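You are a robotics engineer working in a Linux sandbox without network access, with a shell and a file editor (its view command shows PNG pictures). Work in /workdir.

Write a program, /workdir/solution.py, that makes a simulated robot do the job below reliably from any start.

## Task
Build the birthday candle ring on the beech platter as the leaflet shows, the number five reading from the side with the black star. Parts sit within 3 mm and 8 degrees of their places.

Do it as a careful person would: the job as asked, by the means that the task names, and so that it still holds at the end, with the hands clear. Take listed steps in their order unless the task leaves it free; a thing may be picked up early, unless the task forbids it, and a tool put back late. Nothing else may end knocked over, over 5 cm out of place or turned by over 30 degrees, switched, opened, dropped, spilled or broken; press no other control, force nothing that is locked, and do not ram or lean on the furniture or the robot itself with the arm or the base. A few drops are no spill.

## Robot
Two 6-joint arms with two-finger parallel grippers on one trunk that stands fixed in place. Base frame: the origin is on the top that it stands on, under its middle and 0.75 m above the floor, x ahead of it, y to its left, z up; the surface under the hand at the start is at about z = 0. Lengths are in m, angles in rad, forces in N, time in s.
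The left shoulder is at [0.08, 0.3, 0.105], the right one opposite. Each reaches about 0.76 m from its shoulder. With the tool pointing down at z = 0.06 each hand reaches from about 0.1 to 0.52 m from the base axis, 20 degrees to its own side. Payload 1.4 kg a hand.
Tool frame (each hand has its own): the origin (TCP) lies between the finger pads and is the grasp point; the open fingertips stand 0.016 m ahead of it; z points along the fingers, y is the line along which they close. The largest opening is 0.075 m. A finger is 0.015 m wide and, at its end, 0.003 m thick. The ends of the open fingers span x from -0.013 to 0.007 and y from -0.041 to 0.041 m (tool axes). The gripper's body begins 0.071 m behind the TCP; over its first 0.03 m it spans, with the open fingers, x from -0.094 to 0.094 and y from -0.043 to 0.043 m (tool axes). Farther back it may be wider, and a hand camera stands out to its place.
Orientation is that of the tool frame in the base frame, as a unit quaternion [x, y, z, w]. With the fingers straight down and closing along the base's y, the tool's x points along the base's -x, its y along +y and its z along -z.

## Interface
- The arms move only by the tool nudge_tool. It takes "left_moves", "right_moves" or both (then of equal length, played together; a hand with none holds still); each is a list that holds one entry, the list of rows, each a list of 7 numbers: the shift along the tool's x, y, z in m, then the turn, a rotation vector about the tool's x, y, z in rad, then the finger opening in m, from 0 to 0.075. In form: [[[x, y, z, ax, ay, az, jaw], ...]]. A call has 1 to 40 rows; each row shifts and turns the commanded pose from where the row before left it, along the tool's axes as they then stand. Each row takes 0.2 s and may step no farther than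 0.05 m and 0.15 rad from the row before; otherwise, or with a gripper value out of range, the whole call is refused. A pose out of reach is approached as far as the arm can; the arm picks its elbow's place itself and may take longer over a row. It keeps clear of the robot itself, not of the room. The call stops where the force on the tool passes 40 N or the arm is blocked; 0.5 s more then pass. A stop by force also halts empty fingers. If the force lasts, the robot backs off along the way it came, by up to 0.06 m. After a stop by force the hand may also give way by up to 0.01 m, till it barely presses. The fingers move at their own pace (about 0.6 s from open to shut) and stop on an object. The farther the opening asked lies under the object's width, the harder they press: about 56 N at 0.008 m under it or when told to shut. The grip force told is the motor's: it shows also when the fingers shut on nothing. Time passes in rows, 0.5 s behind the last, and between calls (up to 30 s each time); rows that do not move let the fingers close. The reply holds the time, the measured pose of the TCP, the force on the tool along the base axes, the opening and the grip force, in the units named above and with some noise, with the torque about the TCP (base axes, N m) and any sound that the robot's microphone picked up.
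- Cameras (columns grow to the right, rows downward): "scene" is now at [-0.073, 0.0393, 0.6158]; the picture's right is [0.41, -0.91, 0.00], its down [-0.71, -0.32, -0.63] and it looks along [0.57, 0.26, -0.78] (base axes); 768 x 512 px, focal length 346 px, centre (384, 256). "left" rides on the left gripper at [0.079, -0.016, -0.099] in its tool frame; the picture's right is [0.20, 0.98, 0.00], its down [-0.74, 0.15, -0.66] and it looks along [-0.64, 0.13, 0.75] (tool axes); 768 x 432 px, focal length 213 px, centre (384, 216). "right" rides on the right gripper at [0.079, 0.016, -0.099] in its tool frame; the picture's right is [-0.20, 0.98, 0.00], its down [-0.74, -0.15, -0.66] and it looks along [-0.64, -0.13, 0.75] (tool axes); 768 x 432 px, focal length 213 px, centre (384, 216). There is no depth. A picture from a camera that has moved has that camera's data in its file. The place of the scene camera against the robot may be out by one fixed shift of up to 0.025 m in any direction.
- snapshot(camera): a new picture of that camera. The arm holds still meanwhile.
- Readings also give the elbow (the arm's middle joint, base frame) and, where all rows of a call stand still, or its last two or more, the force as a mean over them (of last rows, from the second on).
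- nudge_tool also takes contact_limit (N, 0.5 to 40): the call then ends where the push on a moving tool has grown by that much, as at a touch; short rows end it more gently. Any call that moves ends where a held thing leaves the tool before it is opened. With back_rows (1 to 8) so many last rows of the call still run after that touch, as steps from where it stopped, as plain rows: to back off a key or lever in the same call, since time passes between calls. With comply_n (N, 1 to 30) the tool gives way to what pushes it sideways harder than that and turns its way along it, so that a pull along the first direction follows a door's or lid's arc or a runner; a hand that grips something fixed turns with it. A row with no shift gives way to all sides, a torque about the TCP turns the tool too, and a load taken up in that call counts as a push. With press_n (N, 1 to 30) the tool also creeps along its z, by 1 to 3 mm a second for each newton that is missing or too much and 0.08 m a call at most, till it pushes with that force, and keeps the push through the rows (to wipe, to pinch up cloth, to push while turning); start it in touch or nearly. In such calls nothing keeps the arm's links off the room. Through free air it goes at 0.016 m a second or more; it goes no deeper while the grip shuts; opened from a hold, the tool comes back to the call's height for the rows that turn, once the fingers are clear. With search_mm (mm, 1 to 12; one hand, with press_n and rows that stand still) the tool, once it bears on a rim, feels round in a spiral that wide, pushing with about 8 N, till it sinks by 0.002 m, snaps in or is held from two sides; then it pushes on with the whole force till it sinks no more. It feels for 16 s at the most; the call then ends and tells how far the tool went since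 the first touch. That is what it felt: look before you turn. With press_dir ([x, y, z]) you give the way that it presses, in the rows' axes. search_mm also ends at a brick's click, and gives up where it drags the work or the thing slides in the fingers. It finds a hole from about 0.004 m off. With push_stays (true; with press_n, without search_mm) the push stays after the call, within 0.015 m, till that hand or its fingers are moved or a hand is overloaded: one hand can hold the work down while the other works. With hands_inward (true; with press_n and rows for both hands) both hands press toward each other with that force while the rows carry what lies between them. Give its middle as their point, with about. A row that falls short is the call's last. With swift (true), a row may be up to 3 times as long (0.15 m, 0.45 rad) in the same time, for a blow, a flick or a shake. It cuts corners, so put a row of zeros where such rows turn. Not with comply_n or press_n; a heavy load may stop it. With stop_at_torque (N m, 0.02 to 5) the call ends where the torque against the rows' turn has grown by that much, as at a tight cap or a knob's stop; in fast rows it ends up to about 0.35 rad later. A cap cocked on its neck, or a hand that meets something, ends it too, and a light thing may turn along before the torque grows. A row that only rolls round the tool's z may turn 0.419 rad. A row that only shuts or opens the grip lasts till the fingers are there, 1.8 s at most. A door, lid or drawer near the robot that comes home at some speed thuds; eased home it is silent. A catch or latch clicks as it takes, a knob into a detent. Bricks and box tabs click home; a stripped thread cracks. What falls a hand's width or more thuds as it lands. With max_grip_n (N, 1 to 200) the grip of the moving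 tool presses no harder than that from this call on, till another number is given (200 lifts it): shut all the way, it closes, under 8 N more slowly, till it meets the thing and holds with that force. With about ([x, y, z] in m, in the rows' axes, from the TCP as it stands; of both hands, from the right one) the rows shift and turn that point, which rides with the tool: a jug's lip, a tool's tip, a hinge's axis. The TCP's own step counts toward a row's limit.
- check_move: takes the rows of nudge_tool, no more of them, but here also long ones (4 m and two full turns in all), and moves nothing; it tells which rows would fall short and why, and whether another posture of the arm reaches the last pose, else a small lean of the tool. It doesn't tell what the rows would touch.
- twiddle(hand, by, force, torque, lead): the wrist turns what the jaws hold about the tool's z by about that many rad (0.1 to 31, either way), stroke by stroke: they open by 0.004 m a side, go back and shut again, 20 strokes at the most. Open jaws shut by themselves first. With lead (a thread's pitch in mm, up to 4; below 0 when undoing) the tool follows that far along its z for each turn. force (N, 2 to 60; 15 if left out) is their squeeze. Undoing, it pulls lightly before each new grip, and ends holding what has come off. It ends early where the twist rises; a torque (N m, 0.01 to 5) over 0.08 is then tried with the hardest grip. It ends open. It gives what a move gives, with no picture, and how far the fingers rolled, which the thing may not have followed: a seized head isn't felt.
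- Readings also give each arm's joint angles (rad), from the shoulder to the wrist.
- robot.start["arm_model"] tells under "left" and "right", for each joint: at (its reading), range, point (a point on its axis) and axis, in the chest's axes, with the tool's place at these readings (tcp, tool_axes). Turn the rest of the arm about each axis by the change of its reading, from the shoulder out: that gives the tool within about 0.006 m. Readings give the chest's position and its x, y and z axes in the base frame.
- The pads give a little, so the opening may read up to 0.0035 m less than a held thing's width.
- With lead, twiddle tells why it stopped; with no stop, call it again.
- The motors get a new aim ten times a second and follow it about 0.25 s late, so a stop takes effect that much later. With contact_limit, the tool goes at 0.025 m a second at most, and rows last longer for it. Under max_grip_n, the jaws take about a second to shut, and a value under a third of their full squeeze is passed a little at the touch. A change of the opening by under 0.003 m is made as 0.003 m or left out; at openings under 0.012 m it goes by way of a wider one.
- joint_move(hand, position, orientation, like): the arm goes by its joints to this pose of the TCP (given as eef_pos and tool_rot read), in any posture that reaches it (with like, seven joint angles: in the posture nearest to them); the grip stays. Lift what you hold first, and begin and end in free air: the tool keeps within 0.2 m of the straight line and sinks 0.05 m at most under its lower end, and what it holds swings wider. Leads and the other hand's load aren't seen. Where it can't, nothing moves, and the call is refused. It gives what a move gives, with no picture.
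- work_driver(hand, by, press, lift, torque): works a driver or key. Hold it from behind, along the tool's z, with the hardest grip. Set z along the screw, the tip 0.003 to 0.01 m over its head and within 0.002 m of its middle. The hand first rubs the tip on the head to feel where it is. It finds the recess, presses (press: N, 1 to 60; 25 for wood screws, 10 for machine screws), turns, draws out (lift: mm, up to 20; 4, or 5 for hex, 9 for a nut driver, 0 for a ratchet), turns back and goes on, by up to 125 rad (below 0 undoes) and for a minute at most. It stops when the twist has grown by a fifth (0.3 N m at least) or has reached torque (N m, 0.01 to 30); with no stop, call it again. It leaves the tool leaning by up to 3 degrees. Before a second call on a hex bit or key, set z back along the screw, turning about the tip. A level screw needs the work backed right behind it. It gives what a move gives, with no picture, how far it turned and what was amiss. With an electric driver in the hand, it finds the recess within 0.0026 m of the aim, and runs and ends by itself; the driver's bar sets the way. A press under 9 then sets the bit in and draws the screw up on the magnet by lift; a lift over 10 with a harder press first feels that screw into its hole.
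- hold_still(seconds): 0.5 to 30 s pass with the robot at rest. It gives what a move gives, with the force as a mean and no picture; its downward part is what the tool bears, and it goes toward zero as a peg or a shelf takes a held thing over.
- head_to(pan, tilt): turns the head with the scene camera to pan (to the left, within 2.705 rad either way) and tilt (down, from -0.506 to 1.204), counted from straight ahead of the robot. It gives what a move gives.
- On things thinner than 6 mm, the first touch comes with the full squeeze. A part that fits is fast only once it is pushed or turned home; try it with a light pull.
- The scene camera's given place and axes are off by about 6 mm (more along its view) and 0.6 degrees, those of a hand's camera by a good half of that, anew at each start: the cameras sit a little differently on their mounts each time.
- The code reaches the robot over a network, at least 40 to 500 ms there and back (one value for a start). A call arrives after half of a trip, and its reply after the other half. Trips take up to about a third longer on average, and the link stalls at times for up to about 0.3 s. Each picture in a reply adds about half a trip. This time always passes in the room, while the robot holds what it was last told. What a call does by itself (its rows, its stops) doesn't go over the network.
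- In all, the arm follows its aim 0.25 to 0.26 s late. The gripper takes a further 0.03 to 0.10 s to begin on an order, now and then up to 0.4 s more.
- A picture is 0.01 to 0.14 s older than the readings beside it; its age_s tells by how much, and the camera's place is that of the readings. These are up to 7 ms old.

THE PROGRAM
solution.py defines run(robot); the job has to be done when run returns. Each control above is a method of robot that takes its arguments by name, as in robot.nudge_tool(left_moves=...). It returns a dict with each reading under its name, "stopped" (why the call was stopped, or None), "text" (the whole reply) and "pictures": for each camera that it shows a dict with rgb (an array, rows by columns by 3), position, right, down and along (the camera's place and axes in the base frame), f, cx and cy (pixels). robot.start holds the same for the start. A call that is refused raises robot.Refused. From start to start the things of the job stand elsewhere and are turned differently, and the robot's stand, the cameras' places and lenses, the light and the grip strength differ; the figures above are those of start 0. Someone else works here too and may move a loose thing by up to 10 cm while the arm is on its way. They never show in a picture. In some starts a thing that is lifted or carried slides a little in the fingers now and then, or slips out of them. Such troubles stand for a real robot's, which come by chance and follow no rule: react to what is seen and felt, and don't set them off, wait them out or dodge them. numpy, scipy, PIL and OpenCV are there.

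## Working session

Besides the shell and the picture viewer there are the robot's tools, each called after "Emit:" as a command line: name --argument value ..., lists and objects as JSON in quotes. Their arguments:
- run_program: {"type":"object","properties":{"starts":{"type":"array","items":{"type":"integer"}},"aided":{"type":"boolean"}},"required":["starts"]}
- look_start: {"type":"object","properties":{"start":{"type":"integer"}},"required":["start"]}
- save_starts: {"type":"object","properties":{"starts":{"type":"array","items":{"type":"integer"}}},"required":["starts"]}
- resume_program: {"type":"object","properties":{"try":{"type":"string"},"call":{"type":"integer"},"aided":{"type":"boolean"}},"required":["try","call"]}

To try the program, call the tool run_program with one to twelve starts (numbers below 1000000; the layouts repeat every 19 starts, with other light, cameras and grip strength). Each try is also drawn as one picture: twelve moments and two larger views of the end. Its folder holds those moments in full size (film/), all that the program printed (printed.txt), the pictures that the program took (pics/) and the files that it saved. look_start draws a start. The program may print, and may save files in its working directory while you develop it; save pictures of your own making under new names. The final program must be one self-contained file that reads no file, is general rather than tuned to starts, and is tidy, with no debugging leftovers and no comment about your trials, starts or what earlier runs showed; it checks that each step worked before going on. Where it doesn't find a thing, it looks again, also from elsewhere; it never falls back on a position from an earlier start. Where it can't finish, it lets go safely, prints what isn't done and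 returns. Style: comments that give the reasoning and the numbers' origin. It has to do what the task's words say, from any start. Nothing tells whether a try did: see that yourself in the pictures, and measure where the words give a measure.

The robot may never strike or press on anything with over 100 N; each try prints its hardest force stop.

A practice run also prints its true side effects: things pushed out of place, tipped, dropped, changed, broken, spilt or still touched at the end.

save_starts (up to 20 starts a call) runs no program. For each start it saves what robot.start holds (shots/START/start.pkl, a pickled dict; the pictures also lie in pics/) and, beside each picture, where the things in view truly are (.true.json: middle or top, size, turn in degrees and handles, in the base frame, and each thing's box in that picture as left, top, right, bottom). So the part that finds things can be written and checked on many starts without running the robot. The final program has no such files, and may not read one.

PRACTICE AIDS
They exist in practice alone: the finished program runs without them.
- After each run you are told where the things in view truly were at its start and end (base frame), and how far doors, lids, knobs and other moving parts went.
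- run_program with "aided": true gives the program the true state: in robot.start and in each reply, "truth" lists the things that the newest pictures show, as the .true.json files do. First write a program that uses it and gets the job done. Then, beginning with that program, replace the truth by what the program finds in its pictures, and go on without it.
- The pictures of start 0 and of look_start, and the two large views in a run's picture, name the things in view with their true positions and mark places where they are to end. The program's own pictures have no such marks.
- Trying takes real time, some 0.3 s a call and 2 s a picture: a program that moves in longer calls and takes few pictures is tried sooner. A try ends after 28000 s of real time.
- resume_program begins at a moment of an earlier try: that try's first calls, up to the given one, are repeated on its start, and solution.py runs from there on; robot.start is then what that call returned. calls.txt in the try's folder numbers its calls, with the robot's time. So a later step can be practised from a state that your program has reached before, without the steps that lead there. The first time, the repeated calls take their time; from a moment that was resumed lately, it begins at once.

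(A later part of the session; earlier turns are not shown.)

```bash
cd /workdir; cat src/60_arm.py src/70_planning.py
```

```text
# ======================================================================================
# Moving an arm
# ======================================================================================

class Trouble(Exception):
    """A step didn't go as planned; the part is looked for and tried again.
    penalty: what it adds to the cost of working that way once more."""

    penalty = 1


class Contact(Trouble):
    def __init__(self):
        super().__init__("the hand met something")


class NoWay(Trouble):
    penalty = 20


FAR = 0.02              # more room than this is as good as any
TALLEST = 0.095         # a candle in its rack, with the wick
ROOM_ON_THE_WAY = 0.012  # the tool trails its command, which cuts corners by about this much
JOINT_SPARE = 0.05      # rad that plans keep from the limits, for corrections
STIFFNESS = 3 / MM       # newtons for each metre that the command lies below what the tool touches
TOUCH = 10              # N; lower contact limits are set off by the joints' friction
PARKED = {"left": np.array([1.6, -0.25, 1.5, 1.48, 0, 0]), "right": np.array([-1.6, -0.25, 1.5, 1.48, 0, 0])}


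class Arm:
    """Every move is reckoned from the pose that was last read. The command differs from that by no more
    than friction holds back (1 to 2 mm), so errors don't add up, whatever a stop has done to the command."""

    def __init__(self, cell, hand):
        self.cell, self.hand, self.calibration = cell, hand, Calibration(hand, np.eye(4))
        self.jaw, self.held, self.plan, self.grip = OPEN, None, None, None   # grip: the held part's pose in the tool's frame
        self.trim = np.zeros(6)   # what the last picture showed beyond the calibration; holds nearby only
        self.target, self.mishaps = np.eye(4), []   # the tool's pose for the work at hand; (such poses, penalty) that failed
        self.q = self.first_q = np.zeros(6)
        self.pictures, self.cast, self.squeezing = 0, np.zeros(2), False

    def read_joints(self, q):
        """The arm stays behind while the swing motor crosses its backlash."""
        self.calibration.slack = np.clip(self.calibration.slack - (q[0] - self.q[0]), -BACKLASH, BACKLASH)
        self.q = q

    def read(self, reply):
        self.read_joints(joints_for(self.hand, read_pose(reply, self.hand)))
        self.gap, self.force = reply[self.hand + "_finger_gap"], np.array(reply[self.hand + "_contact_force"])

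    @property
    def other(self):
        return self.cell.arms[self is self.cell.arms[0]]

    @property
    def tool(self):
        return nudged(self.calibration.frames(self.q)[-1], self.trim)

    def joints(self, T):
        return self.calibration.joints(T)

    def balls(self, q, jaw, load=None):
        """The links' balls and the hand's, with those of a load (given in the tool's frame), at joint angles q."""
        tool, hand, stand = self.calibration.frames(q)[-1], hand_balls(self.hand, jaw), self.cell.stand
        frames = arm_frames(self.hand, joints_for(self.hand, inv(stand) @ tool))
        links = [moved_balls(stand @ frame, balls) for frame, balls in zip(frames, LINK_BALLS)]
        return links, moved_balls(tool, hand if load is None else np.r_[load, hand])

    def load(self):
        if self.held:
            points = apply(self.grip, self.held.kind.skin[::12])
            return np.c_[points, np.full(len(points), 1 * MM)]

    def guard_room(self, q, jaw, other):
        """How far the hand is from being halted by the robot's guard; other: the other arm's joint angles."""
        frames = arm_frames(self.hand, q)
        hand = moved_balls(frames[-1], guarded_hand(self.hand, jaw))
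        trunk = GUARDED_TRUNK.distance(hand[..., :3].reshape(-1, 3), 0.1).reshape(hand.shape[:-1]) - hand[..., 3]
        uppers = frames[1], arm_frames(self.other.hand, other)[1]
        return np.min([trunk.min(-1), *(pair_clearance(hand, moved_balls(upper, GUARDED_ARM)) for upper in uppers)], axis=0)

    def clearance(self, q, jaw, bodies, load=None, other=None):
        """The room that is left at each row of joint angles."""
        other = self.other.q if other is None else other
        links, hand = self.balls(q, jaw, load)
        moving = np.concatenate([links[2], links[3], hand], 1)
        coarse = np.concatenate([hand[:, :-len(PALM_BALLS) - 1:10], hand[:, -len(PALM_BALLS) - 1:]], 1)
        others, other_hand = self.other.balls(other, self.other.jaw)
        others = np.vstack([*others, other_hand[::10], other_hand[-len(PALM_BALLS) - 1:]])
        return np.min([self.cell.clearance(moving, bodies), self.guard_room(q, jaw, other) + 0.01,
                       pair_clearance(coarse, np.concatenate(links[:2], 1)) + 0.002,
                       pair_clearance(np.concatenate([*links[1:], coarse], 1), others) - 0.013], axis=0)

    def send(self, poses, **options):
        """Runs through poses as the robot reads them, from where the tool is. Returns why it stopped, if it did."""
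        rows = rows_along([tool_pose(self.hand, self.q), *poses], 0 if self.squeezing else self.jaw)
        for k in range(0, len(rows), 40):
            reply = self.cell.call("nudge_tool", **{self.hand + "_moves": [rows[k:k + 40]]}, **options)
            if self.held and self.gap < self.jaw - 5 * MM:   # the pads give by up to 3.5 mm
                part, self.held = self.held, None
                self.cell.lose(part)
                raise Trouble(f"the {part.kind.name} has slipped out")
            if reply["stopped"]:
                return reply["stopped"]

    def stay(self, rows, **options):
        return self.send([tool_pose(self.hand, self.q)] * rows, **options)

    def shut(self, force):
        self.squeezing = True
        self.stay(3, max_grip_n=force)

    def open(self, opening):
        self.held, self.squeezing, self.jaw = None, False, min(opening, OPEN)
        self.stay(2)

    def press(self, force, rows, **options):
        """Goes straight down, by 3 mm a row or more, until the tool bears on something with this force."""
        below = tool_pose(self.hand, self.joints(nudged(shifted(self.tool, -0.01 * UP), -self.trim)))
        way = unit((inv(tool_pose(self.hand, self.q)) @ below)[:3, 3])
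        self.stay(rows, press_n=force, press_dir=[float(v) for v in way], **options)

    def ease(self, force):
        """Takes back a push of this force."""
        self.slide(shifted(self.tool, force / STIFFNESS * UP))

    def slide(self, T, pace=0.012, **options):
        """Straight to the true pose T, at `pace` metres a row."""
        goal = self.joints(nudged(T, -self.trim))
        if joint_room(goal) < 0.005:
            raise Trouble("out of reach")
        swing = goal[0] - self.q[0]
        if abs(swing) > 0.0005:   # less is 0.2 mm at the tool, and not worth crossing the backlash for
            goal[0] += self.calibration.slack + BACKLASH * np.sign(swing)
        return self.send(straight(tool_pose(self.hand, self.q), tool_pose(self.hand, goal), pace, 0.08)[1:], **options)

    def feel(self, T):
        """Straight to T, but no farther than a touch. With the arm stretched, friction alone may set off the
        stop, so a stop is tried again with a higher limit. A free move ends up to 3 mm off."""
        for limit in (TOUCH, 1.5 * TOUCH, 1.5 * TOUCH, 1.5 * TOUCH):
            before = self.tool
            stopped = self.slide(T, 0.005, contact_limit=limit)
            if not stopped or size(step_to(before, self.tool)[:3]) < 1.5 * MM and limit > TOUCH:
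                break
        if size(step_to(self.tool, T)[:3]) > (2 if stopped else 6) * MM:
            raise Contact()

    def miss(self, T, points):
        """How far the points (in the tool's frame) are from where they would be with the tool at T; height counts less."""
        return size((apply(T, points) - apply(self.tool, points)) * (1, 1, 0.3)).max()

    def settle(self, T, within, points=np.zeros((1, 3))):
        """Brings the tool to T. The joints stick and slip, so full corrections of under 1.5 mm would hunt about the goal."""
        for _ in range(6):
            miss, step = self.miss(T, points), step_to(self.tool, T)
            if miss < within and size(step[3:]) < 0.8 * DEG:
                return
            if self.slide(nudged(self.tool, step * (1 if miss > 1.5 * MM else 0.7))) or self.force[2] > 1.5 * TOUCH:
                raise Contact()

    def raised(self, q, lift):
        """Joint angles with the TCP higher up. Where the joints need it, the hand tips about the TCP, in the
        arm's plane, and comes in toward the shoulder."""
        if not lift:
            return q
        tips, inward = np.mgrid[-20 * DEG:70 * DEG:2.5 * DEG, 0:0.09:0.004].reshape(2, -1)
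        tool, plane = tool_pose(self.hand, q), turn(2, q[0])
        up = joints_for(self.hand, pose(tool[:3, 3] + lift * UP - inward[:, None] * plane[:, 0],
                                        plane @ turn(1, -tips) @ plane.T @ tool[:3, :3]))
        lack = np.maximum(JOINT_SPARE - joint_room(up), 0)
        return up[np.argmin(lack / 0.001 + np.abs(tips) / (30 * DEG) + inward / 0.01)]

    def path(self, stops, pace):
        """Joint angles on straight lines between the stops, close enough for rows of nudge_tool."""
        legs = []
        for a, b in zip(stops, stops[1:]):
            poses = tool_pose(self.hand, np.linspace(a, b, 9))
            steps = np.array([step_to(A, B) for A, B in zip(poses, poses[1:])])
            count = 8 * max(size(steps[:, :3]).max() / pace, size(steps[:, 3:]).max() / (4 * pace))
            legs.append(np.linspace(a, b, int(count) + 2)[1:])
        return np.vstack(legs)

    def is_barred(self, path):
        """Whether the robot's guard would halt the arm on its way through these joint angles."""
        poses = tool_pose(self.hand, path[np.linspace(0, len(path) - 1, min(len(path), 40)).round().astype(int)])
        rows = rows_along([tool_pose(self.hand, self.q), *poses], self.jaw)
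        return "would meet" in self.cell.robot.check_move(**{self.hand + "_moves": [rows]})["text"]

    def routes(self, goal):
        """Stops on free ways to the goal: arcs, the lowest first, and then detours by random postures."""
        bodies, load, rng = self.cell.obstacles(), self.load(), np.random.default_rng(0)
        ends = self.clearance(np.array([self.q, goal]), self.jaw, bodies, load) - 1 * MM
        heights = (0, 0.025, 0.05, 0.08, 0.12)
        lifts = sorted(((a, b) for a in heights for b in heights),   # tight ends are best left and reached steeply
                       key=lambda pair: sum(pair) + 0.06 * np.sum((ends < ROOM_ON_THE_WAY) & (np.array(pair) == 0)))
        tips = self.calibration.frames(np.array([self.q, goal]))[-1][:, :3, 3]
        if not self.held and size((tips[0] - tips[1])[:2]) > 0.04:   # things may have been moved: over them all is safest
            lifts.insert(0, np.maximum(TALLEST + 0.03 - tips[:, 2], 0))
        for k in range(len(lifts) + 120):
            a, b = lifts[k] if k < len(lifts) else rng.uniform(0, 0.1, 2)
            vias = [self.raised(self.q, a), self.raised(goal, b)]
            if k >= len(lifts):
                middle = (self.q + goal + PARKED[self.hand] * (0, 2, 2, 2, 0, 0)) / (2, 4, 4, 4, 4, 2)
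                vias.insert(1, self.raised(np.clip(middle + rng.normal(0, 0.3, 6), JOINT_MIN, JOINT_MAX), 0.01))
            stops = [self.q, *vias, goal]
            path = self.path(stops, 0.012)
            tips = tool_pose(self.hand, path)[:, :3, 3]
            # Next to the ends there may be little room, but it has to grow on the way.
            needed = np.minimum(ends[0] + 0.12 * size(tips - tips[0]), ends[1] + 0.12 * size(tips - tips[-1]))
            if (self.clearance(path, self.jaw, bodies, load) >= np.minimum(needed, ROOM_ON_THE_WAY)).all():
                yield stops

    def travel(self, goal, *onward):
        """To the joint angles `goal`, by a way on which the robot also lets the arm go onward."""
        for stops in islice(self.routes(goal), 8):
            if not self.is_barred(self.path([*stops, *onward], 0.024)):
                break
        else:
            raise NoWay(f"there is no free way for the {self.hand} arm")
        if np.abs(goal - self.q).max() > 0.02:
            self.trim = np.zeros(6)
            stopped = self.send(tool_pose(self.hand, self.path(stops, 0.024)))
            miss = step_to(tool_pose(self.hand, self.q), tool_pose(self.hand, goal))
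            if stopped or size(miss[:3]) > 0.015 or size(miss[3:]) > 5 * DEG:
                raise NoWay(f"the {self.hand} arm didn't get there ({stopped})")

    def rise(self):
        """Takes the fingertips, or what they hold, straight up to above all loose parts."""
        lift = min(TALLEST + 0.012 - self.balls(self.q, self.jaw, self.load())[1][:, 2].min(), 0.1)
        if lift > 0.005:
            self.send(tool_pose(self.hand, self.path([self.raised(self.q, h) for h in np.linspace(0, lift, 5)], 0.01)))


# ======================================================================================
# Choosing a grasp: one hold on the part has to suit both where it lies and where it goes.
# Costs are in rough units of risk; 1 is about that of working with the hand tipped by 45 degrees.
# ======================================================================================

# Where on the pads the part is taken (tool x and z, mm) and what that costs: deeper holds better.
PAD_SPOTS = ((-3, 3, 0), (-2, 8.5, 0.15), (0, 11.5, 0.4), (1, 13.5, 1.0))
PLAY = 11 * MM        # the fingers open this much wider than the part, some five times the aim's error
REGRASP_COST = 3.0
# Shares of the safety margins that a plan may use up if there is no other, and that a move may use up once begun.
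MORE_SLACK, LAST_SLACK = 0.5, 1.0


class Holds:
    """All holds on a kind of part, as poses of the tool in the part's frame."""

    def __init__(self, kind, with_pinches):
        grips = [(*grip, False) for grip in kind.grips] + [(*grip, True) for grip in kind.pinches if with_pinches]
        rows = [(pose(np.array(point) * MM, frame @ turn(2, side) @ turn(1, angle) @ FINGERS_DOWN) @ pose((-x * MM, 0, -z * MM)),
                 (x * MM, 0, z * MM), width * MM, cost + spot_cost, askew)
                for point, frame, width, cost, askew in grips for side in ((0, np.pi) if kind.turns == 1 else (0,))
                for angle in np.arange(-180, 180, 7.5) * DEG for x, z, spot_cost in PAD_SPOTS]
        self.kind = kind
        self.tools, self.spots, self.widths, self.costs, self.askew = (np.array(column) for column in zip(*rows))


def way_out(tools, kind, T):
    """The shift that takes the open fingers off a part at T: up, but in the plane of the pads."""
    across = tools[..., :3, 1]
    way = unit(UP - across * across[..., 2:])
    tips = apply(tools, np.array([(FINGER_FRONT, 0, 15.9), (-4.7, 0, 15.9)]) * MM)[..., 2].min(-1)
    return way * np.maximum(apply(T, kind.skin)[:, 2].max() + 8 * MM - tips, 25 * MM)[..., None]


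def tool_costs(arm, tools, jaw, kind, T, bodies, slack):
    """The cost of working on the part at T with the tool at each of the poses; inf where it can't be done.
    slack: the share of the safety margins that may be used up."""
    tilts = np.pi - tilt_of(tools)
    costs = np.where(tilts < (70 + 8 * slack) * DEG, (tilts / (45 * DEG)) ** 2, np.inf)
    k = np.flatnonzero(costs < np.inf)
    out = way_out(tools[k], kind, T)
    q = np.array([arm.joints(shifted(tools[k], share * out)) for share in (0, 0.5, 1)])
    room = arm.calibration.room(q).min(0)
    # Joints that are nearly in line or near a limit follow small corrections badly.
    costs[k] += np.where(room > JOINT_SPARE * (1 - 0.8 * slack), np.maximum(1 - room / 0.25, 0) ** 2 + 0.3 * q[0, :, 4] ** 2, np.inf)
    for mishap, penalty in arm.mishaps:   # another try had better be made some 15 degrees or 25 mm from this
        turned = (tools[k, :3, :3] - mishap[:3, :3]).reshape(-1, 9) / np.sqrt(2)
        costs[k] += penalty * np.exp(-(size(turned) / (15 * DEG)) ** 2 - (size(tools[k, :3, 3] - mishap[:3, 3]) / 0.025) ** 2)
    q, k = q[:, costs[k] < np.inf], k[costs[k] < np.inf]
    for stage in range(3):
        if len(k):
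            parked = PARKED[arm.other.hand]
            gap = arm.clearance(q[stage], jaw, bodies + [Body(kind.shape, T)] * (stage == 0), other=parked)
            guard = arm.guard_room(q[stage], jaw, parked)
            free = (gap > -2.5 * MM * slack) & (guard > (6 - 24 * slack) * MM)
            tightness = np.maximum(1 - gap / (4 * MM), 0) ** 2 + 2 * np.maximum(1 - guard / (12 * MM), 0) ** 2
            costs[k] += np.where(free, tightness * (1.5 if stage == 0 else 0.5), np.inf)
            q, k = q[:, free], k[free]
    return costs


def hold_costs(arm, holds, T, bodies, wanted, slack):
    """For each wanted hold, the least cost over the part's symmetries, and the part's pose that has it."""
    poses = T @ holds.kind.spins
    costs = np.full((len(holds.tools), len(poses)), np.inf)
    if tilt_of(T) > 10 * DEG or T[2, 3] > (BOARD_TOP + 3) * MM or resting_place(holds.kind, T).depth:
        wanted = wanted & ~holds.askew   # such a grip suits only a part that stands free
    for width in np.unique(holds.widths[wanted]):
        k = wanted & (holds.widths == width)
        tools = (poses @ holds.tools[k, None]).reshape(-1, 4, 4)
        costs[k] = tool_costs(arm, tools, width + PLAY, holds.kind, T, bodies, slack).reshape(-1, len(poses))
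    return costs.min(1), poses[costs.argmin(1)]


class Plan:
    """With this arm and hold, the part is taken at the pose `start` and put down in the place."""

    def __init__(self, cost, part, arm, holds, k, start, place):
        self.cost, self.part, self.arm, self.start, self.place = cost, part, arm, start, place
        self.hold, self.spot, self.width = holds.tools[k], holds.spots[k], holds.widths[k]


def resting_place(kind, T):
    """The pose T as a place; it is as deep as the rack's hole, if it lies in one."""
    racked = any(size((T - seat)[:3, 3]) < 3 * MM for seat in kind.seats)
    depth = height_map(T[None, :3, 3] + (0.009, 0, 0), [BOARD], 0)[0] / MM - BOARD_TOP if racked else 0
    return Place("rack" if racked else "top", kind, T, depth)


def resting_places(cell, part, bodies):
    """Where a part may be put down to be taken anew, with what that costs: its rack, or free stretches of the top."""
    kind, places = part.kind, []
    yaws = np.arange(0, 360 / kind.turns, 45) * DEG
    for seat in kind.seats:
        if is_free(kind, seat[None], bodies)[0] and len(places) < 4:
            places += [(0.5, resting_place(kind, seat @ level(yaw=yaw))) for yaw in ((0, np.pi) if kind is FIVE else yaws)]
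    spots = np.mgrid[-0.24:0.12:0.01, -0.32:0.33:0.01, 0:1].reshape(3, -1).T
    ring = np.insert(circle(1)[::3], 2, 0, axis=1) * (size((kind.shape.high - kind.shape.low)[:2]) / 2 + 0.008)
    heights = height_map((spots[:, None] + np.r_[ring, ring / 2]).reshape(-1, 3), [BOARD], 0).reshape(len(spots), -1)
    spots[:, 2] = heights[:, 0]
    spots = spots[(np.ptp(heights, axis=1) == 0) & (heights[:, 0] <= BOARD_TOP * MM)]
    room = np.min([body.distance(spots + 0.012 * UP, 0.15) for body in bodies if body is not BOARD], 0) - size(ring[0])
    for arm in cell.arms * 2 * (kind is not CANDLE):   # a candle would topple or roll
        reach = size((spots - apply(cell.base, ARM_BASE[arm.hand]))[:, :2])
        merit = np.where(room > 0.005, np.minimum(room, 0.04) - 0.25 * np.abs(reach - 0.33), -np.inf)
        if len(spots) and merit.max() > -0.05:
            spot = spots[merit.argmax()]
            room = np.minimum(room, size(spots - spot) - 0.08)
            for k, rest in enumerate(kind.rests):
                places += [(0 if kind in QUARTERS else 1 + (k > 0), resting_place(kind, level(*spot, yaw) @ rest))
                           for yaw in (yaws if abs(rest[2, 2]) > 0.99 else np.arange(0, 360, 45) * DEG)]
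    return places


def plan_move(cell, part, place, bodies, detours=True, slack=0.0):
    """The first move of the cheapest way that brings the part to the place (None: to any resting
    place), if need be by way of up to three resting places. None if there is no way."""
    holds, arms = Holds(part.kind, slack > 0), cell.arms
    base = np.array([holds.costs + cell.handicap(arm) for arm in arms])

    def costs_at(T, wanted):
        return [np.array(column) for column in zip(*(hold_costs(arm, holds, T, bodies, k, slack) for arm, k in zip(arms, wanted)))]

    def plan(costs, target):
        a, k = np.unravel_index(costs.argmin(), costs.shape)
        return Plan(costs[a, k], part, arms[a], holds, k, starts[a, k], target)

    everywhere = base < np.inf
    taking, starts = costs_at(part.pose, everywhere)
    if taking.min() == np.inf:
        return None
    plans = [plan(base + taking + costs_at(place.pose, taking < np.inf)[0], place)] if place else []
    if not place or detours and plans[0].cost > base.min() + 2 * REGRASP_COST:
        ending = costs_at(place.pose, everywhere)[0] if place else None
        rests = [(cost + REGRASP_COST, rest) for cost, rest in resting_places(cell, part, bodies)
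                 if size(step_to(rest.pose, part.pose) * (1, 1, 1, 0.05, 0.05, 0.05)) > 0.02]
        # One resting place needs only the holds that suit the start or the end, which is much quicker.
        for wanted in ((taking < np.inf) | (ending < np.inf), everywhere) if place else (taking < np.inf,):
            there = [costs_at(rest.pose, wanted)[0] for _, rest in rests]
            onward = [cost + ((base + costs + ending).min() if place else 0) for (cost, _), costs in zip(rests, there)]
            for _ in range(2 * (wanted is everywhere)):
                onward = [min(best, cost + min((base + costs + other).min() + more for other, more in zip(there, onward)))
                          for (cost, _), costs, best in zip(rests, there, onward)]
            plans += [plan(base + taking + costs + more, rest) for costs, more, (_, rest) in zip(there, onward, rests)]
            if any(plan.cost < np.inf for plan in plans):
                break
    return min((plan for plan in plans if plan.cost < np.inf), key=lambda plan: plan.cost, default=None)
```

```bash
cd /workdir; cat dev/lib.py dev/debug.py dev/summ.py dev/slid.py dev/pushes.py dev/build.sh
```

```text
# loads the program's parts for offline work
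import glob,pickle,json,sys,os,time
for _f in sorted(glob.glob('/workdir/src/[1-8]*.py')): exec(compile(open(_f).read(),_f,'exec'))
np.set_printoptions(precision=2,suppress=True,linewidth=170)
def draw(view,bodies,k=2,others=None,col=(0,255,255),im=None):
    if im is None: im=cv2.resize(view.rgb,None,fx=k,fy=k,interpolation=cv2.INTER_CUBIC)
    for b in bodies:
        W,_=view.edges_of(b,others or bodies)
        for x,y in (view.project(W)+.5)*k-.5: cv2.circle(im,(int(x*16),int(y*16)),9,col,-1,cv2.LINE_AA,4)
    return im
def save(name,ims,nc=2):
    h=max(i.shape[0] for i in ims); w=max(i.shape[1] for i in ims); M=np.zeros((h*((len(ims)+nc-1)//nc),w*nc,3),'u1')
    for n,i in enumerate(ims): M[n//nc*h:n//nc*h+i.shape[0],n%nc*w:n%nc*w+i.shape[1]]=i
    cv2.imwrite('/workdir/v/'+name+'.png',M[...,::-1])
def truth_K(things):
    p=[t for t in things if t['name']=='beech platter'][0]; return level(*p['centre'][:2],0,(p['yaw']+90)*DEG)
def load_survey(start):
    D=pickle.load(open(glob.glob(f'/workdir/runs/0[01]*_start{start}/survey.pkl')[0],'rb')); vs=[]
    for d in D['views']:
        v=View(dict(rgb=d['rgb'],f=d['f'],cx=d['centre'][0]+.5,cy=d['centre'][1]+.5),d['camera'],d['balls'],d['mount'],d['gap']); v.located=d.get('located',True); vs.append(v)
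    K=truth_K(D['truth']); things={}
    for t in D['truth']: things[(t['name'],*t['centre'])]=t
    return vs,K,list(things.values()),D['state']
def load_pics(d):
    out=[]
    for f in sorted(glob.glob(d+'/pics/*.json')):
        if f.endswith('true.json') or '/000_' in f: continue
        p=json.load(open(f)); p['rgb']=cv2.imread(f[:-4]+'png')[...,::-1].copy(); p['name']=f[:-5].split('_')[-1]; out.append(p)
    return out
class Replay:
    def __init__(s,st):
        s.dir=glob.glob(f'/workdir/runs/0[01]*_start{st}')[0]; s.pics=load_pics(s.dir); s.k=0; s.start={}
        for h in HANDS:
            T=tool_pose(h,PARKED[h]); s.start.update({h+'_eef_pos':T[:3,3],h+'_tool_rot':Rotation.from_matrix(T[:3,:3]).as_quat(),h+'_finger_gap':.075,h+'_contact_force':[0,0,0],'stopped':None})
    def nudge_tool(s,**k): return s.start
    def check_move(s,**k): return dict(text='')
    def snapshot(s,camera): s.k+=1; return dict(pictures={camera:s.pics[s.k-1]})
def load_views(st):
    D=pickle.load(open(f'/workdir/cache/views_{st}.pkl','rb')); vs=[]
    for d in D['views']:
        v=View(dict(rgb=d['rgb'],f=d['f'],cx=d['centre'][0]+.5,cy=d['centre'][1]+.5),d['camera'],d['balls'],d['mount'],d['gap']); v.located=d.get('located',True); vs.append(v)
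    return vs,D['things'],D['K']
KN={'red ring quarter':RED,'yellow ring quarter':YELLOW,'blue ring quarter':BLUE,'green ring quarter':GREEN,'number five':FIVE,'heart figure':HEART,'tree figure':TREE,'flower figure':FLOWER,'candle cup':CUP,'birthday candle':CANDLE}
def crops(vs,point,bodies=(),n=4,r=.06,px=380):
    out=[]
    for v in sorted([v for v in vs if v.shows(point[None])[0]],key=lambda v:-sharpness(v,point))[:n]:
        w=int(r*v.f/size(point-v.eye)); c=v.project(point); k=px/2/w
        M=np.array([[k,0,px/2-k*c[0]],[0,k,px/2-k*c[1]]]); 
        if v.mount is not None: M=np.array([[-k,0,px/2+k*c[0]],[0,-k,px/2+k*c[1]]])
        im=cv2.warpAffine(v.rgb,M,(px,px),flags=cv2.INTER_CUBIC)
        for b in bodies:
            for x,y in v.project(v.edges_of(b,bodies,1.5)[0])@M[:,:2].T+M[:,2]: cv2.circle(im,(int(x*16),int(y*16)),10,(0,255,255),-1,cv2.LINE_AA,4)
        out.append(im)
    return out+[np.zeros((px,px,3),'u1')]*(n-len(out))
def sub(f,a,b):
    s=open(f).read(); assert a in s,(f,a); open(f,'w').write(s.replace(a,b))
BYNAME={k.name:k for k in KN.values()}
def run_dir(name): return glob.glob(f'/workdir/runs/*{name}*')[-1]
import functools
@functools.lru_cache(4)
def all_views(d): return {v['number']:v for v in pickle.load(open(d+'/views.pkl','rb'))}
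def run_view(d,n):
    "picture number n of a run, as a View with its parts"
    V=all_views(d)[n]
    f=sorted((x for x in glob.glob(d+'/pics/*.json') if '/000_' not in x and 'true' not in x),key=lambda x:int(os.path.basename(x).split('_')[0]))[n-1]
    p=json.load(open(f)); p['rgb']=cv2.imread(f[:-4]+'png')[...,::-1].copy()
    v=View(p,V['camera'],V['balls'],V['mount'],V['gap']); v.pic=p; v.parts=[Part(BYNAME[k],T) for k,T in V['parts']]; v.held=v.parts[V['held'][0]] if V['held'] else None
    v.platter=Body(PLATTER,V.get('platter',np.eye(4))); v.colours=Colours(v,KIT,V['cast']); v.info=V; return v
def zoom(v,point,bodies=(),r=.05,px=560,others=None,col=(0,255,255)):
    w=r*v.f/size(point-v.eye); c=v.project(point); k=px/2/w; s=-1 if v.mount is not None else 1
    M=np.array([[s*k,0,px/2-s*k*c[0]],[0,s*k,px/2-s*k*c[1]]]); im=cv2.warpAffine(v.rgb,M,(px,px),flags=cv2.INTER_CUBIC)
    for b in bodies:
        for x,y in v.project(v.edges_of(b,others or bodies,1.5)[0])@M[:,:2].T+M[:,2]: cv2.circle(im,(int(x*16),int(y*16)),12,col,-1,cv2.LINE_AA,4)
    return im
def run_cell(d,n,hand='left'):
    "an offline cell in the state of picture n of a run"
    import re
    L=open(d+'/log.txt').read(); m=re.search(r'kit \[(.*?)\] (\S+)',L); V=all_views(d)[n]
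    cell=Cell(Replay(19)); cell.base=level(*np.array(m[1].split(),float)*MM,0,float(m[2])*DEG); cell.floor=0; cell.stand=cell.base
    for a in cell.arms: a.calibration=Calibration(a.hand,cell.base); a.pictures=9
    cell.platter.pose=V['platter']; cell.parts=[Part(BYNAME[k],T) for k,T in V['parts']]
    st=int(d.split('start')[-1]); cell.dish=Body(DISH,pickle.load(open(f'/workdir/cache/dish_{19+st%19}.pkl','rb'))); cell.leaflet=Body(LEAFLET,pickle.load(open(f'/workdir/cache/leaf_{19+st%19}.pkl','rb')))
    for pl in cell.places:
        for p in cell.parts:
            if pl.is_open and p.kind is pl.kind and not p.place and pl.takes(p.pose): pl.part,p.place=p,pl
    arm=cell.working=cell.arms[hand=='right']
    if V['mount'] is not None: arm.q=arm.joints(V['camera']@inv(V['mount']))
    if V['held']: arm.held=cell.parts[V['held'][0]]; arm.grip=inv(arm.tool)@arm.held.pose; arm.jaw=V['gap']
    return cell
def scatter(x,y,c=None,lim=None,title='',px=430,step=20):
    x,y=np.asarray(x,float),np.asarray(y,float); lim=lim or (x.min()-5,x.max()+5,y.min()-5,y.max()+5); im=np.full((px,px,3),255,'u1')
    X=lambda v:int((v-lim[0])/(lim[1]-lim[0])*px); Y=lambda v:int(px-(v-lim[2])/(lim[3]-lim[2])*px)
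    for g in np.arange(np.ceil(lim[0]/step),lim[1]/step)*step: cv2.line(im,(X(g),0),(X(g),px),(220,)*3); cv2.putText(im,'%d'%g,(X(g),px-3),0,.3,(0,0,0))
    for g in np.arange(np.ceil(lim[2]/step),lim[3]/step)*step: cv2.line(im,(0,Y(g)),(px,Y(g)),(220,)*3); cv2.putText(im,'%d'%g,(0,Y(g)),0,.3,(0,0,0))
    c=np.zeros(len(x)) if c is None else np.asarray(c,float); cols=cv2.applyColorMap(((c-c.min())/(np.ptp(c)+1e-9)*255).astype('u1')[None],cv2.COLORMAP_JET)[0][:,::-1]
    for a,b,k in zip(x,y,cols): cv2.circle(im,(X(a),Y(b)),2,tuple(map(int,k)),-1)
    cv2.putText(im,'%s c %.0f..%.0f'%(title,c.min(),c.max()),(25,12),0,.4,(0,0,0)); cv2.rectangle(im,(0,0),(px-1,px-1),(0,0,0)); return im
def recalibrate(cell,d):
    "replays the calibration of both arms from a run's pictures"
    files=sorted((x for x in glob.glob(d+'/pics/*.json') if '/000_' not in x and 'true' not in x),key=lambda x:int(os.path.basename(x).split('_')[0]))
    for n,V in sorted(all_views(d).items()):
        hand=files[n-1][:-5].split('_')[-1]
        if hand not in HANDS or not V['located']: continue
        arm=cell.arms[hand=='right']; c=arm.calibration; q=joints_for(hand,camera_of(json.load(open(files[n-1])))@inv(MOUNT[hand]))
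        e,r=c.expect(c.mount); c.learn(e,r,V['mount'],np.linalg.inv(trust_of(.5,.1)))
        e,r=c.expect(lambda:c.camera(q)); c.learn(e,r,V['camera'],2*ARM_NOISE)


# ---- development only: logging ----
import time, traceback, builtins, pickle
_L = open('log.txt', 'w'); _S = dict(n=0, pic=0, t=0, view=None)
np.set_printoptions(precision=1, suppress=True, linewidth=200)
def _log(*a): builtins.print(*a, file=_L, flush=True)
def print(*a):
    _S['tr'] = _S.get('tr', 0) + 1; _log('!!', *a); builtins.print(_S['n'], *a)
def _st(s): return '%s %s' % (s[:3] * 1e3, s[3:] / DEG)
_call = Cell.call
def _c(self, control, **k):
    if _S['n'] > 1500 or _S.get('tr', 0) > 9: raise RuntimeError('dev abort')
    r = _call(self, control, **k); _S['n'] += 1; _S['t'] = r['time_s']
    h = 'right' if 'right_moves' in k else 'left'; a = self.arms[h == 'right']
    o = {x: v for x, v in k.items() if 'moves' not in x and x != 'press_dir'}
    _log('   c%d t%.0f %s rows%d %s tool%s%s gap%.1f F%s %s %s' % (_S['n'], r['time_s'], h[0], len(k.get(h + '_moves', [[]])[0]), o or '', a.tool[:3, 3] * 1e3,
         ' foot%s' % (a.held.pose[:3, 3] * 1e3) if a.held else '', a.gap * 1e3, a.force, (r['stopped'] or '')[:110], r.get('sound', '')))
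    if 'search_mm' in k: _log('   ', r['text'].split('time_s')[0])
    return r
Cell.call = _c
_loc = locate_camera
def locate_camera(view, *a):
    f = _loc(view, *a); view.fit = f; return f
def _wl(fn):
    def g(self, *a):
        t = time.process_time(); v = fn(self, *a); _S['n'] += 1; _S['pic'] += 1; _S['view'] = v; v.number = _S['pic']
        _log('  look c%d p%d sup%.2f n%d blur%.2f %s cpu%.1f' % (_S['n'], _S['pic'], v.fit.support, v.fit.count, v.blur, 'trim ' + _st(a[0].trim) if a else 'head', time.process_time() - t), '' if v.located else 'NOT LOCATED')
        _V.append(dict(number=v.number, call=_S['n'], camera=v.camera, balls=v.balls, mount=v.mount, gap=v.gap, located=v.located, cast=v.colours.cast,
                       parts=[(p.kind.name, p.pose) for p in self.parts], platter=self.platter.pose, held=[self.parts.index(x.held) for x in self.arms if x.held]))
        return v
    return g
_V = []
Cell.look, Cell.look_from_head = _wl(Cell.look), _wl(Cell.look_from_head)
_fk = Cell.find_kit
def _f(self):
    _fk(self); _S['n'] += 1; _S['pic'] += 1; _log('kit', self.base[:2, 3] * 1e3, yaw_of(self.base) / DEG)
Cell.find_kit = _f
_lose = Cell.lose
def _l(self, part):
    _log('LOSE', part.kind.name, part.middle * 1e3, part.place and part.place.name); _lose(self, part)
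Cell.lose = _l
_search = Cell.search
def _s(self):
    _log('SEARCH', [k.name for k in self.missing()]); old = list(self.parts); t = time.process_time(); _search(self)
    for p in self.parts:
        if p not in old: _log('  found', p.kind.name, p.middle * 1e3, 'tilt %.0f yaw %.0f sup %.2f paint %.2f' % (tilt_of(p.pose) / DEG, yaw_of(p.pose) / DEG, p.fit.support, p.paint), p.place and p.place.name)
    _log('  still missing', [k.name for k in self.missing()], 'leaflet', self.leaflet.pose[:2, 3] * 1e3, 'dish', self.dish.pose[:2, 3] * 1e3, 'cpu %.0f' % (time.process_time() - t))
Cell.search = _s
_fits = []
_Fit = Fit.__init__
def _fi(self, *a):
    _Fit(self, *a); _fits.append(self)
Fit.__init__ = _fi
def _wm(fn, who):
    def g(cell, x, view, *a):
        p = who(x)
        if p is None: return fn(cell, x, view, *a)
        T = p.pose; del _fits[:]
        try: return fn(cell, x, view, *a)
        finally:
            _log('  ' + fn.__name__.strip('<lambda>'), p.kind.name if isinstance(p, Part) else 'platter', _st(step_to(T, p.pose)), 'sup', ' '.join('%.2f' % f.support for f in _fits), 'n', _fits[-1].count if _fits else 0, 'at', p.pose[:3, 3] * 1e3, 'tilt %.1f' % (tilt_of(p.pose) / DEG))
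            _V[-1]['held'] = [cell.parts.index(x.held) for x in cell.arms if x.held]; _V[-1]['parts'] = [(q.kind.name, q.pose) for q in cell.parts]; _V[-1]['platter'] = cell.platter.pose
    return g
measure = _wm(measure, lambda p: p)
_mh = _wm(lambda c, a, v, s: _mh0(c, a, v, s), lambda a: a.held); _mh0 = measure_held
def measure_held(cell, arm, view, standing=False):
    _L.write('  STAND' if standing else '  air'); _mh(cell, arm, view, standing)
measure_carrier = _wm(measure_carrier, lambda pl: pl.on and pl.on.part)
_take, _put, _release, _push = take, Insertion.run, Insertion.release, Insertion.push
def take(cell, plan):
    T = plan.start @ plan.hold
    _log('TAKE', plan.part.kind.name, plan.part.middle * 1e3, '->', plan.place.name, plan.arm.hand, 'cost %.1f tooltilt %.0f' % (plan.cost, 180 - tilt_of(T) / DEG), 'spot', plan.spot * 1e3, 'grip', apply(plan.hold, plan.spot) * 1e3, 'cpu %.0f' % time.process_time())
    _take(cell, plan)
def _p(self):
    place = self.place; _log('PUT', place.name, place.pose[:3, 3] * 1e3, 'rim %.1f' % ((place.pose[2, 3] + place.depth) * 1e3)); _put(self)
Insertion.run = _p
def _off(self):
    s = step_to(self.home, self.part.pose); R = self.arm.tool[:3, :3]; y = R[:, 1]; x = np.cross(y, UP)
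    return 'off(tool x,y) %.2f %.2f h %.1f rot %s' % (s[:3] @ x * 1e3, s[:3] @ y * 1e3, self.height * 1e3, s[3:] / DEG)
def _pu(self, insist):
    _log('  PUSH', _off(self)); ok = _push(self, insist); _log('  PUSHED', ok, _off(self)); return ok
Insertion.push = _pu
_rim = Insertion.learn_from_rim
def _ri(self):
    _log('  RIM', _off(self)); _rim(self); _log('  RIM learnt', _off(self))
Insertion.learn_from_rim = _ri
def _re(self):
    _log('RELEASE held-home', _st(step_to(self.home, self.part.pose))); _release(self)
Insertion.release = _re
_is = seen_pose
def seen_pose(cell, part, guesses, views, least):
    del _fits[:]; T = _is(cell, part, guesses, views, least); f = _fits[0]
    _log('  seated', part.kind.name, T is not None, 'sup', ' '.join('%.2f' % g.support for g in _fits), 'n', f.count, _st(step_to(part.kind.alike(guesses[0], f.pose), f.pose if T is None else T)))
    if len(views) > 1:
        N = cell.platter.pose; q = place = part.place; chain = np.eye(4)
        while q.on: chain = q.seat @ chain; q = q.on
        m = step_to(place.kind.alike(N @ chain, f.pose), f.pose); _S.setdefault('worst', []).append((size(m[:3]) * 1e3, size(m[3:]) / DEG, place.name))
    return T
_barred = Arm.is_barred
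def _b(self, path):
    r = _barred(self, path); _S['n'] += 1
    if r: _log('  BARRED', self.hand)
    return r
Arm.is_barred = _b
_run = run
def run(robot):
    try: _run(robot)
    except Exception: _log(traceback.format_exc()); builtins.print(traceback.format_exc()[-600:])
    if 'worst' in _S: w = _S['worst'][-18:]; builtins.print('worst %.1f mm %s;' % max(w)[::2], '%.1f deg %s' % max(x[1:] for x in w))
    pickle.dump(_V, open('views.pkl', 'wb')); builtins.print('calls', _S['n'], 'pics', _S['pic'], 'time', _S['t'], 'cpu %.0f' % time.process_time())
import sys,re,glob
for name in sys.argv[1:]:
  for d in sorted(glob.glob(f'/workdir/runs/*{name}*')):
    o=[]; 
    for l in open(d+'/log.txt'):
        if l.startswith('PUT'): o.append([l.split()[1][:4]+':',''])
        elif l.startswith('SEARCH'): o.append(['S',''])
        elif l.startswith('LOSE'): o.append(['L-'+l.split()[1][:4],''])
        elif l.startswith('Traceback'): o.append(['CRASH',''])
        elif l.startswith('!!'): o.append(['[!'+l.split(':')[-1].strip()[-34:]+']',''])
        elif 'press_n' in l and o: o[-1][1]+='s' if 'search' in l else {'6':'.','7':'.','14':'-','27':'+'}.get(re.search(r"press_n': (\d+)",l).group(1),'?')
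    print(d.split('/')[-1],' '.join(a+b for a,b in o))
import re,glob,sys
for d in sorted(sum((glob.glob(f'/workdir/runs/{r}*') for r in sys.argv[1:]),[])):
    p=0;n=0;ctx=''
    for l in open(d+'/log.txt'):
        m=re.match(r'  look c\d+ p(\d+)',l)
        if m: p=m[1]
        if l.startswith('PUT'): ctx='carry'
        if 'contact_limit' in l and ctx=='carry': ctx='hover'
        if l.startswith('  PUSH '): ctx='pushed'
        if l.startswith('TAKE'): ctx='take'
        m=re.match(r'  (air|STAND) +(.*?) (\[.*?\] \[.*?\]) sup (\S+) (\S+) n (\d+)',l)
        if m:
            n+=1
            if float(m[5])>float(m[4])+.115: print(d[-9:],p,ctx,*m.groups())
    print(d[-9:],n)
import re,glob,sys
for d in sorted(sum((glob.glob(f'/workdir/runs/{r}*') for r in sys.argv[1:]),[])):
    o=''
    for l in open(d+'/log.txt'):
        if l.startswith('PUT'): o+=' '+l.split()[1][:3]+':'
        if l.startswith('  PUSHED'): o+='+' if 'True' in l else 'o'
        if l.startswith('!!'): o+='!'
        if 'seated' in l and 'False' in l: o+='?'
    print(d.split('runs/')[1],o)
cd /workdir; if [ "$1" = clean ]; then cat src/*.py > solution.py; else cat src/*.py dev/debug.py > solution.py; fi; python3 -c "import ast;ast.parse(open('solution.py').read())"; python3 -m pyflakes solution.py 2>/dev/null; wc -l solution.py
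```

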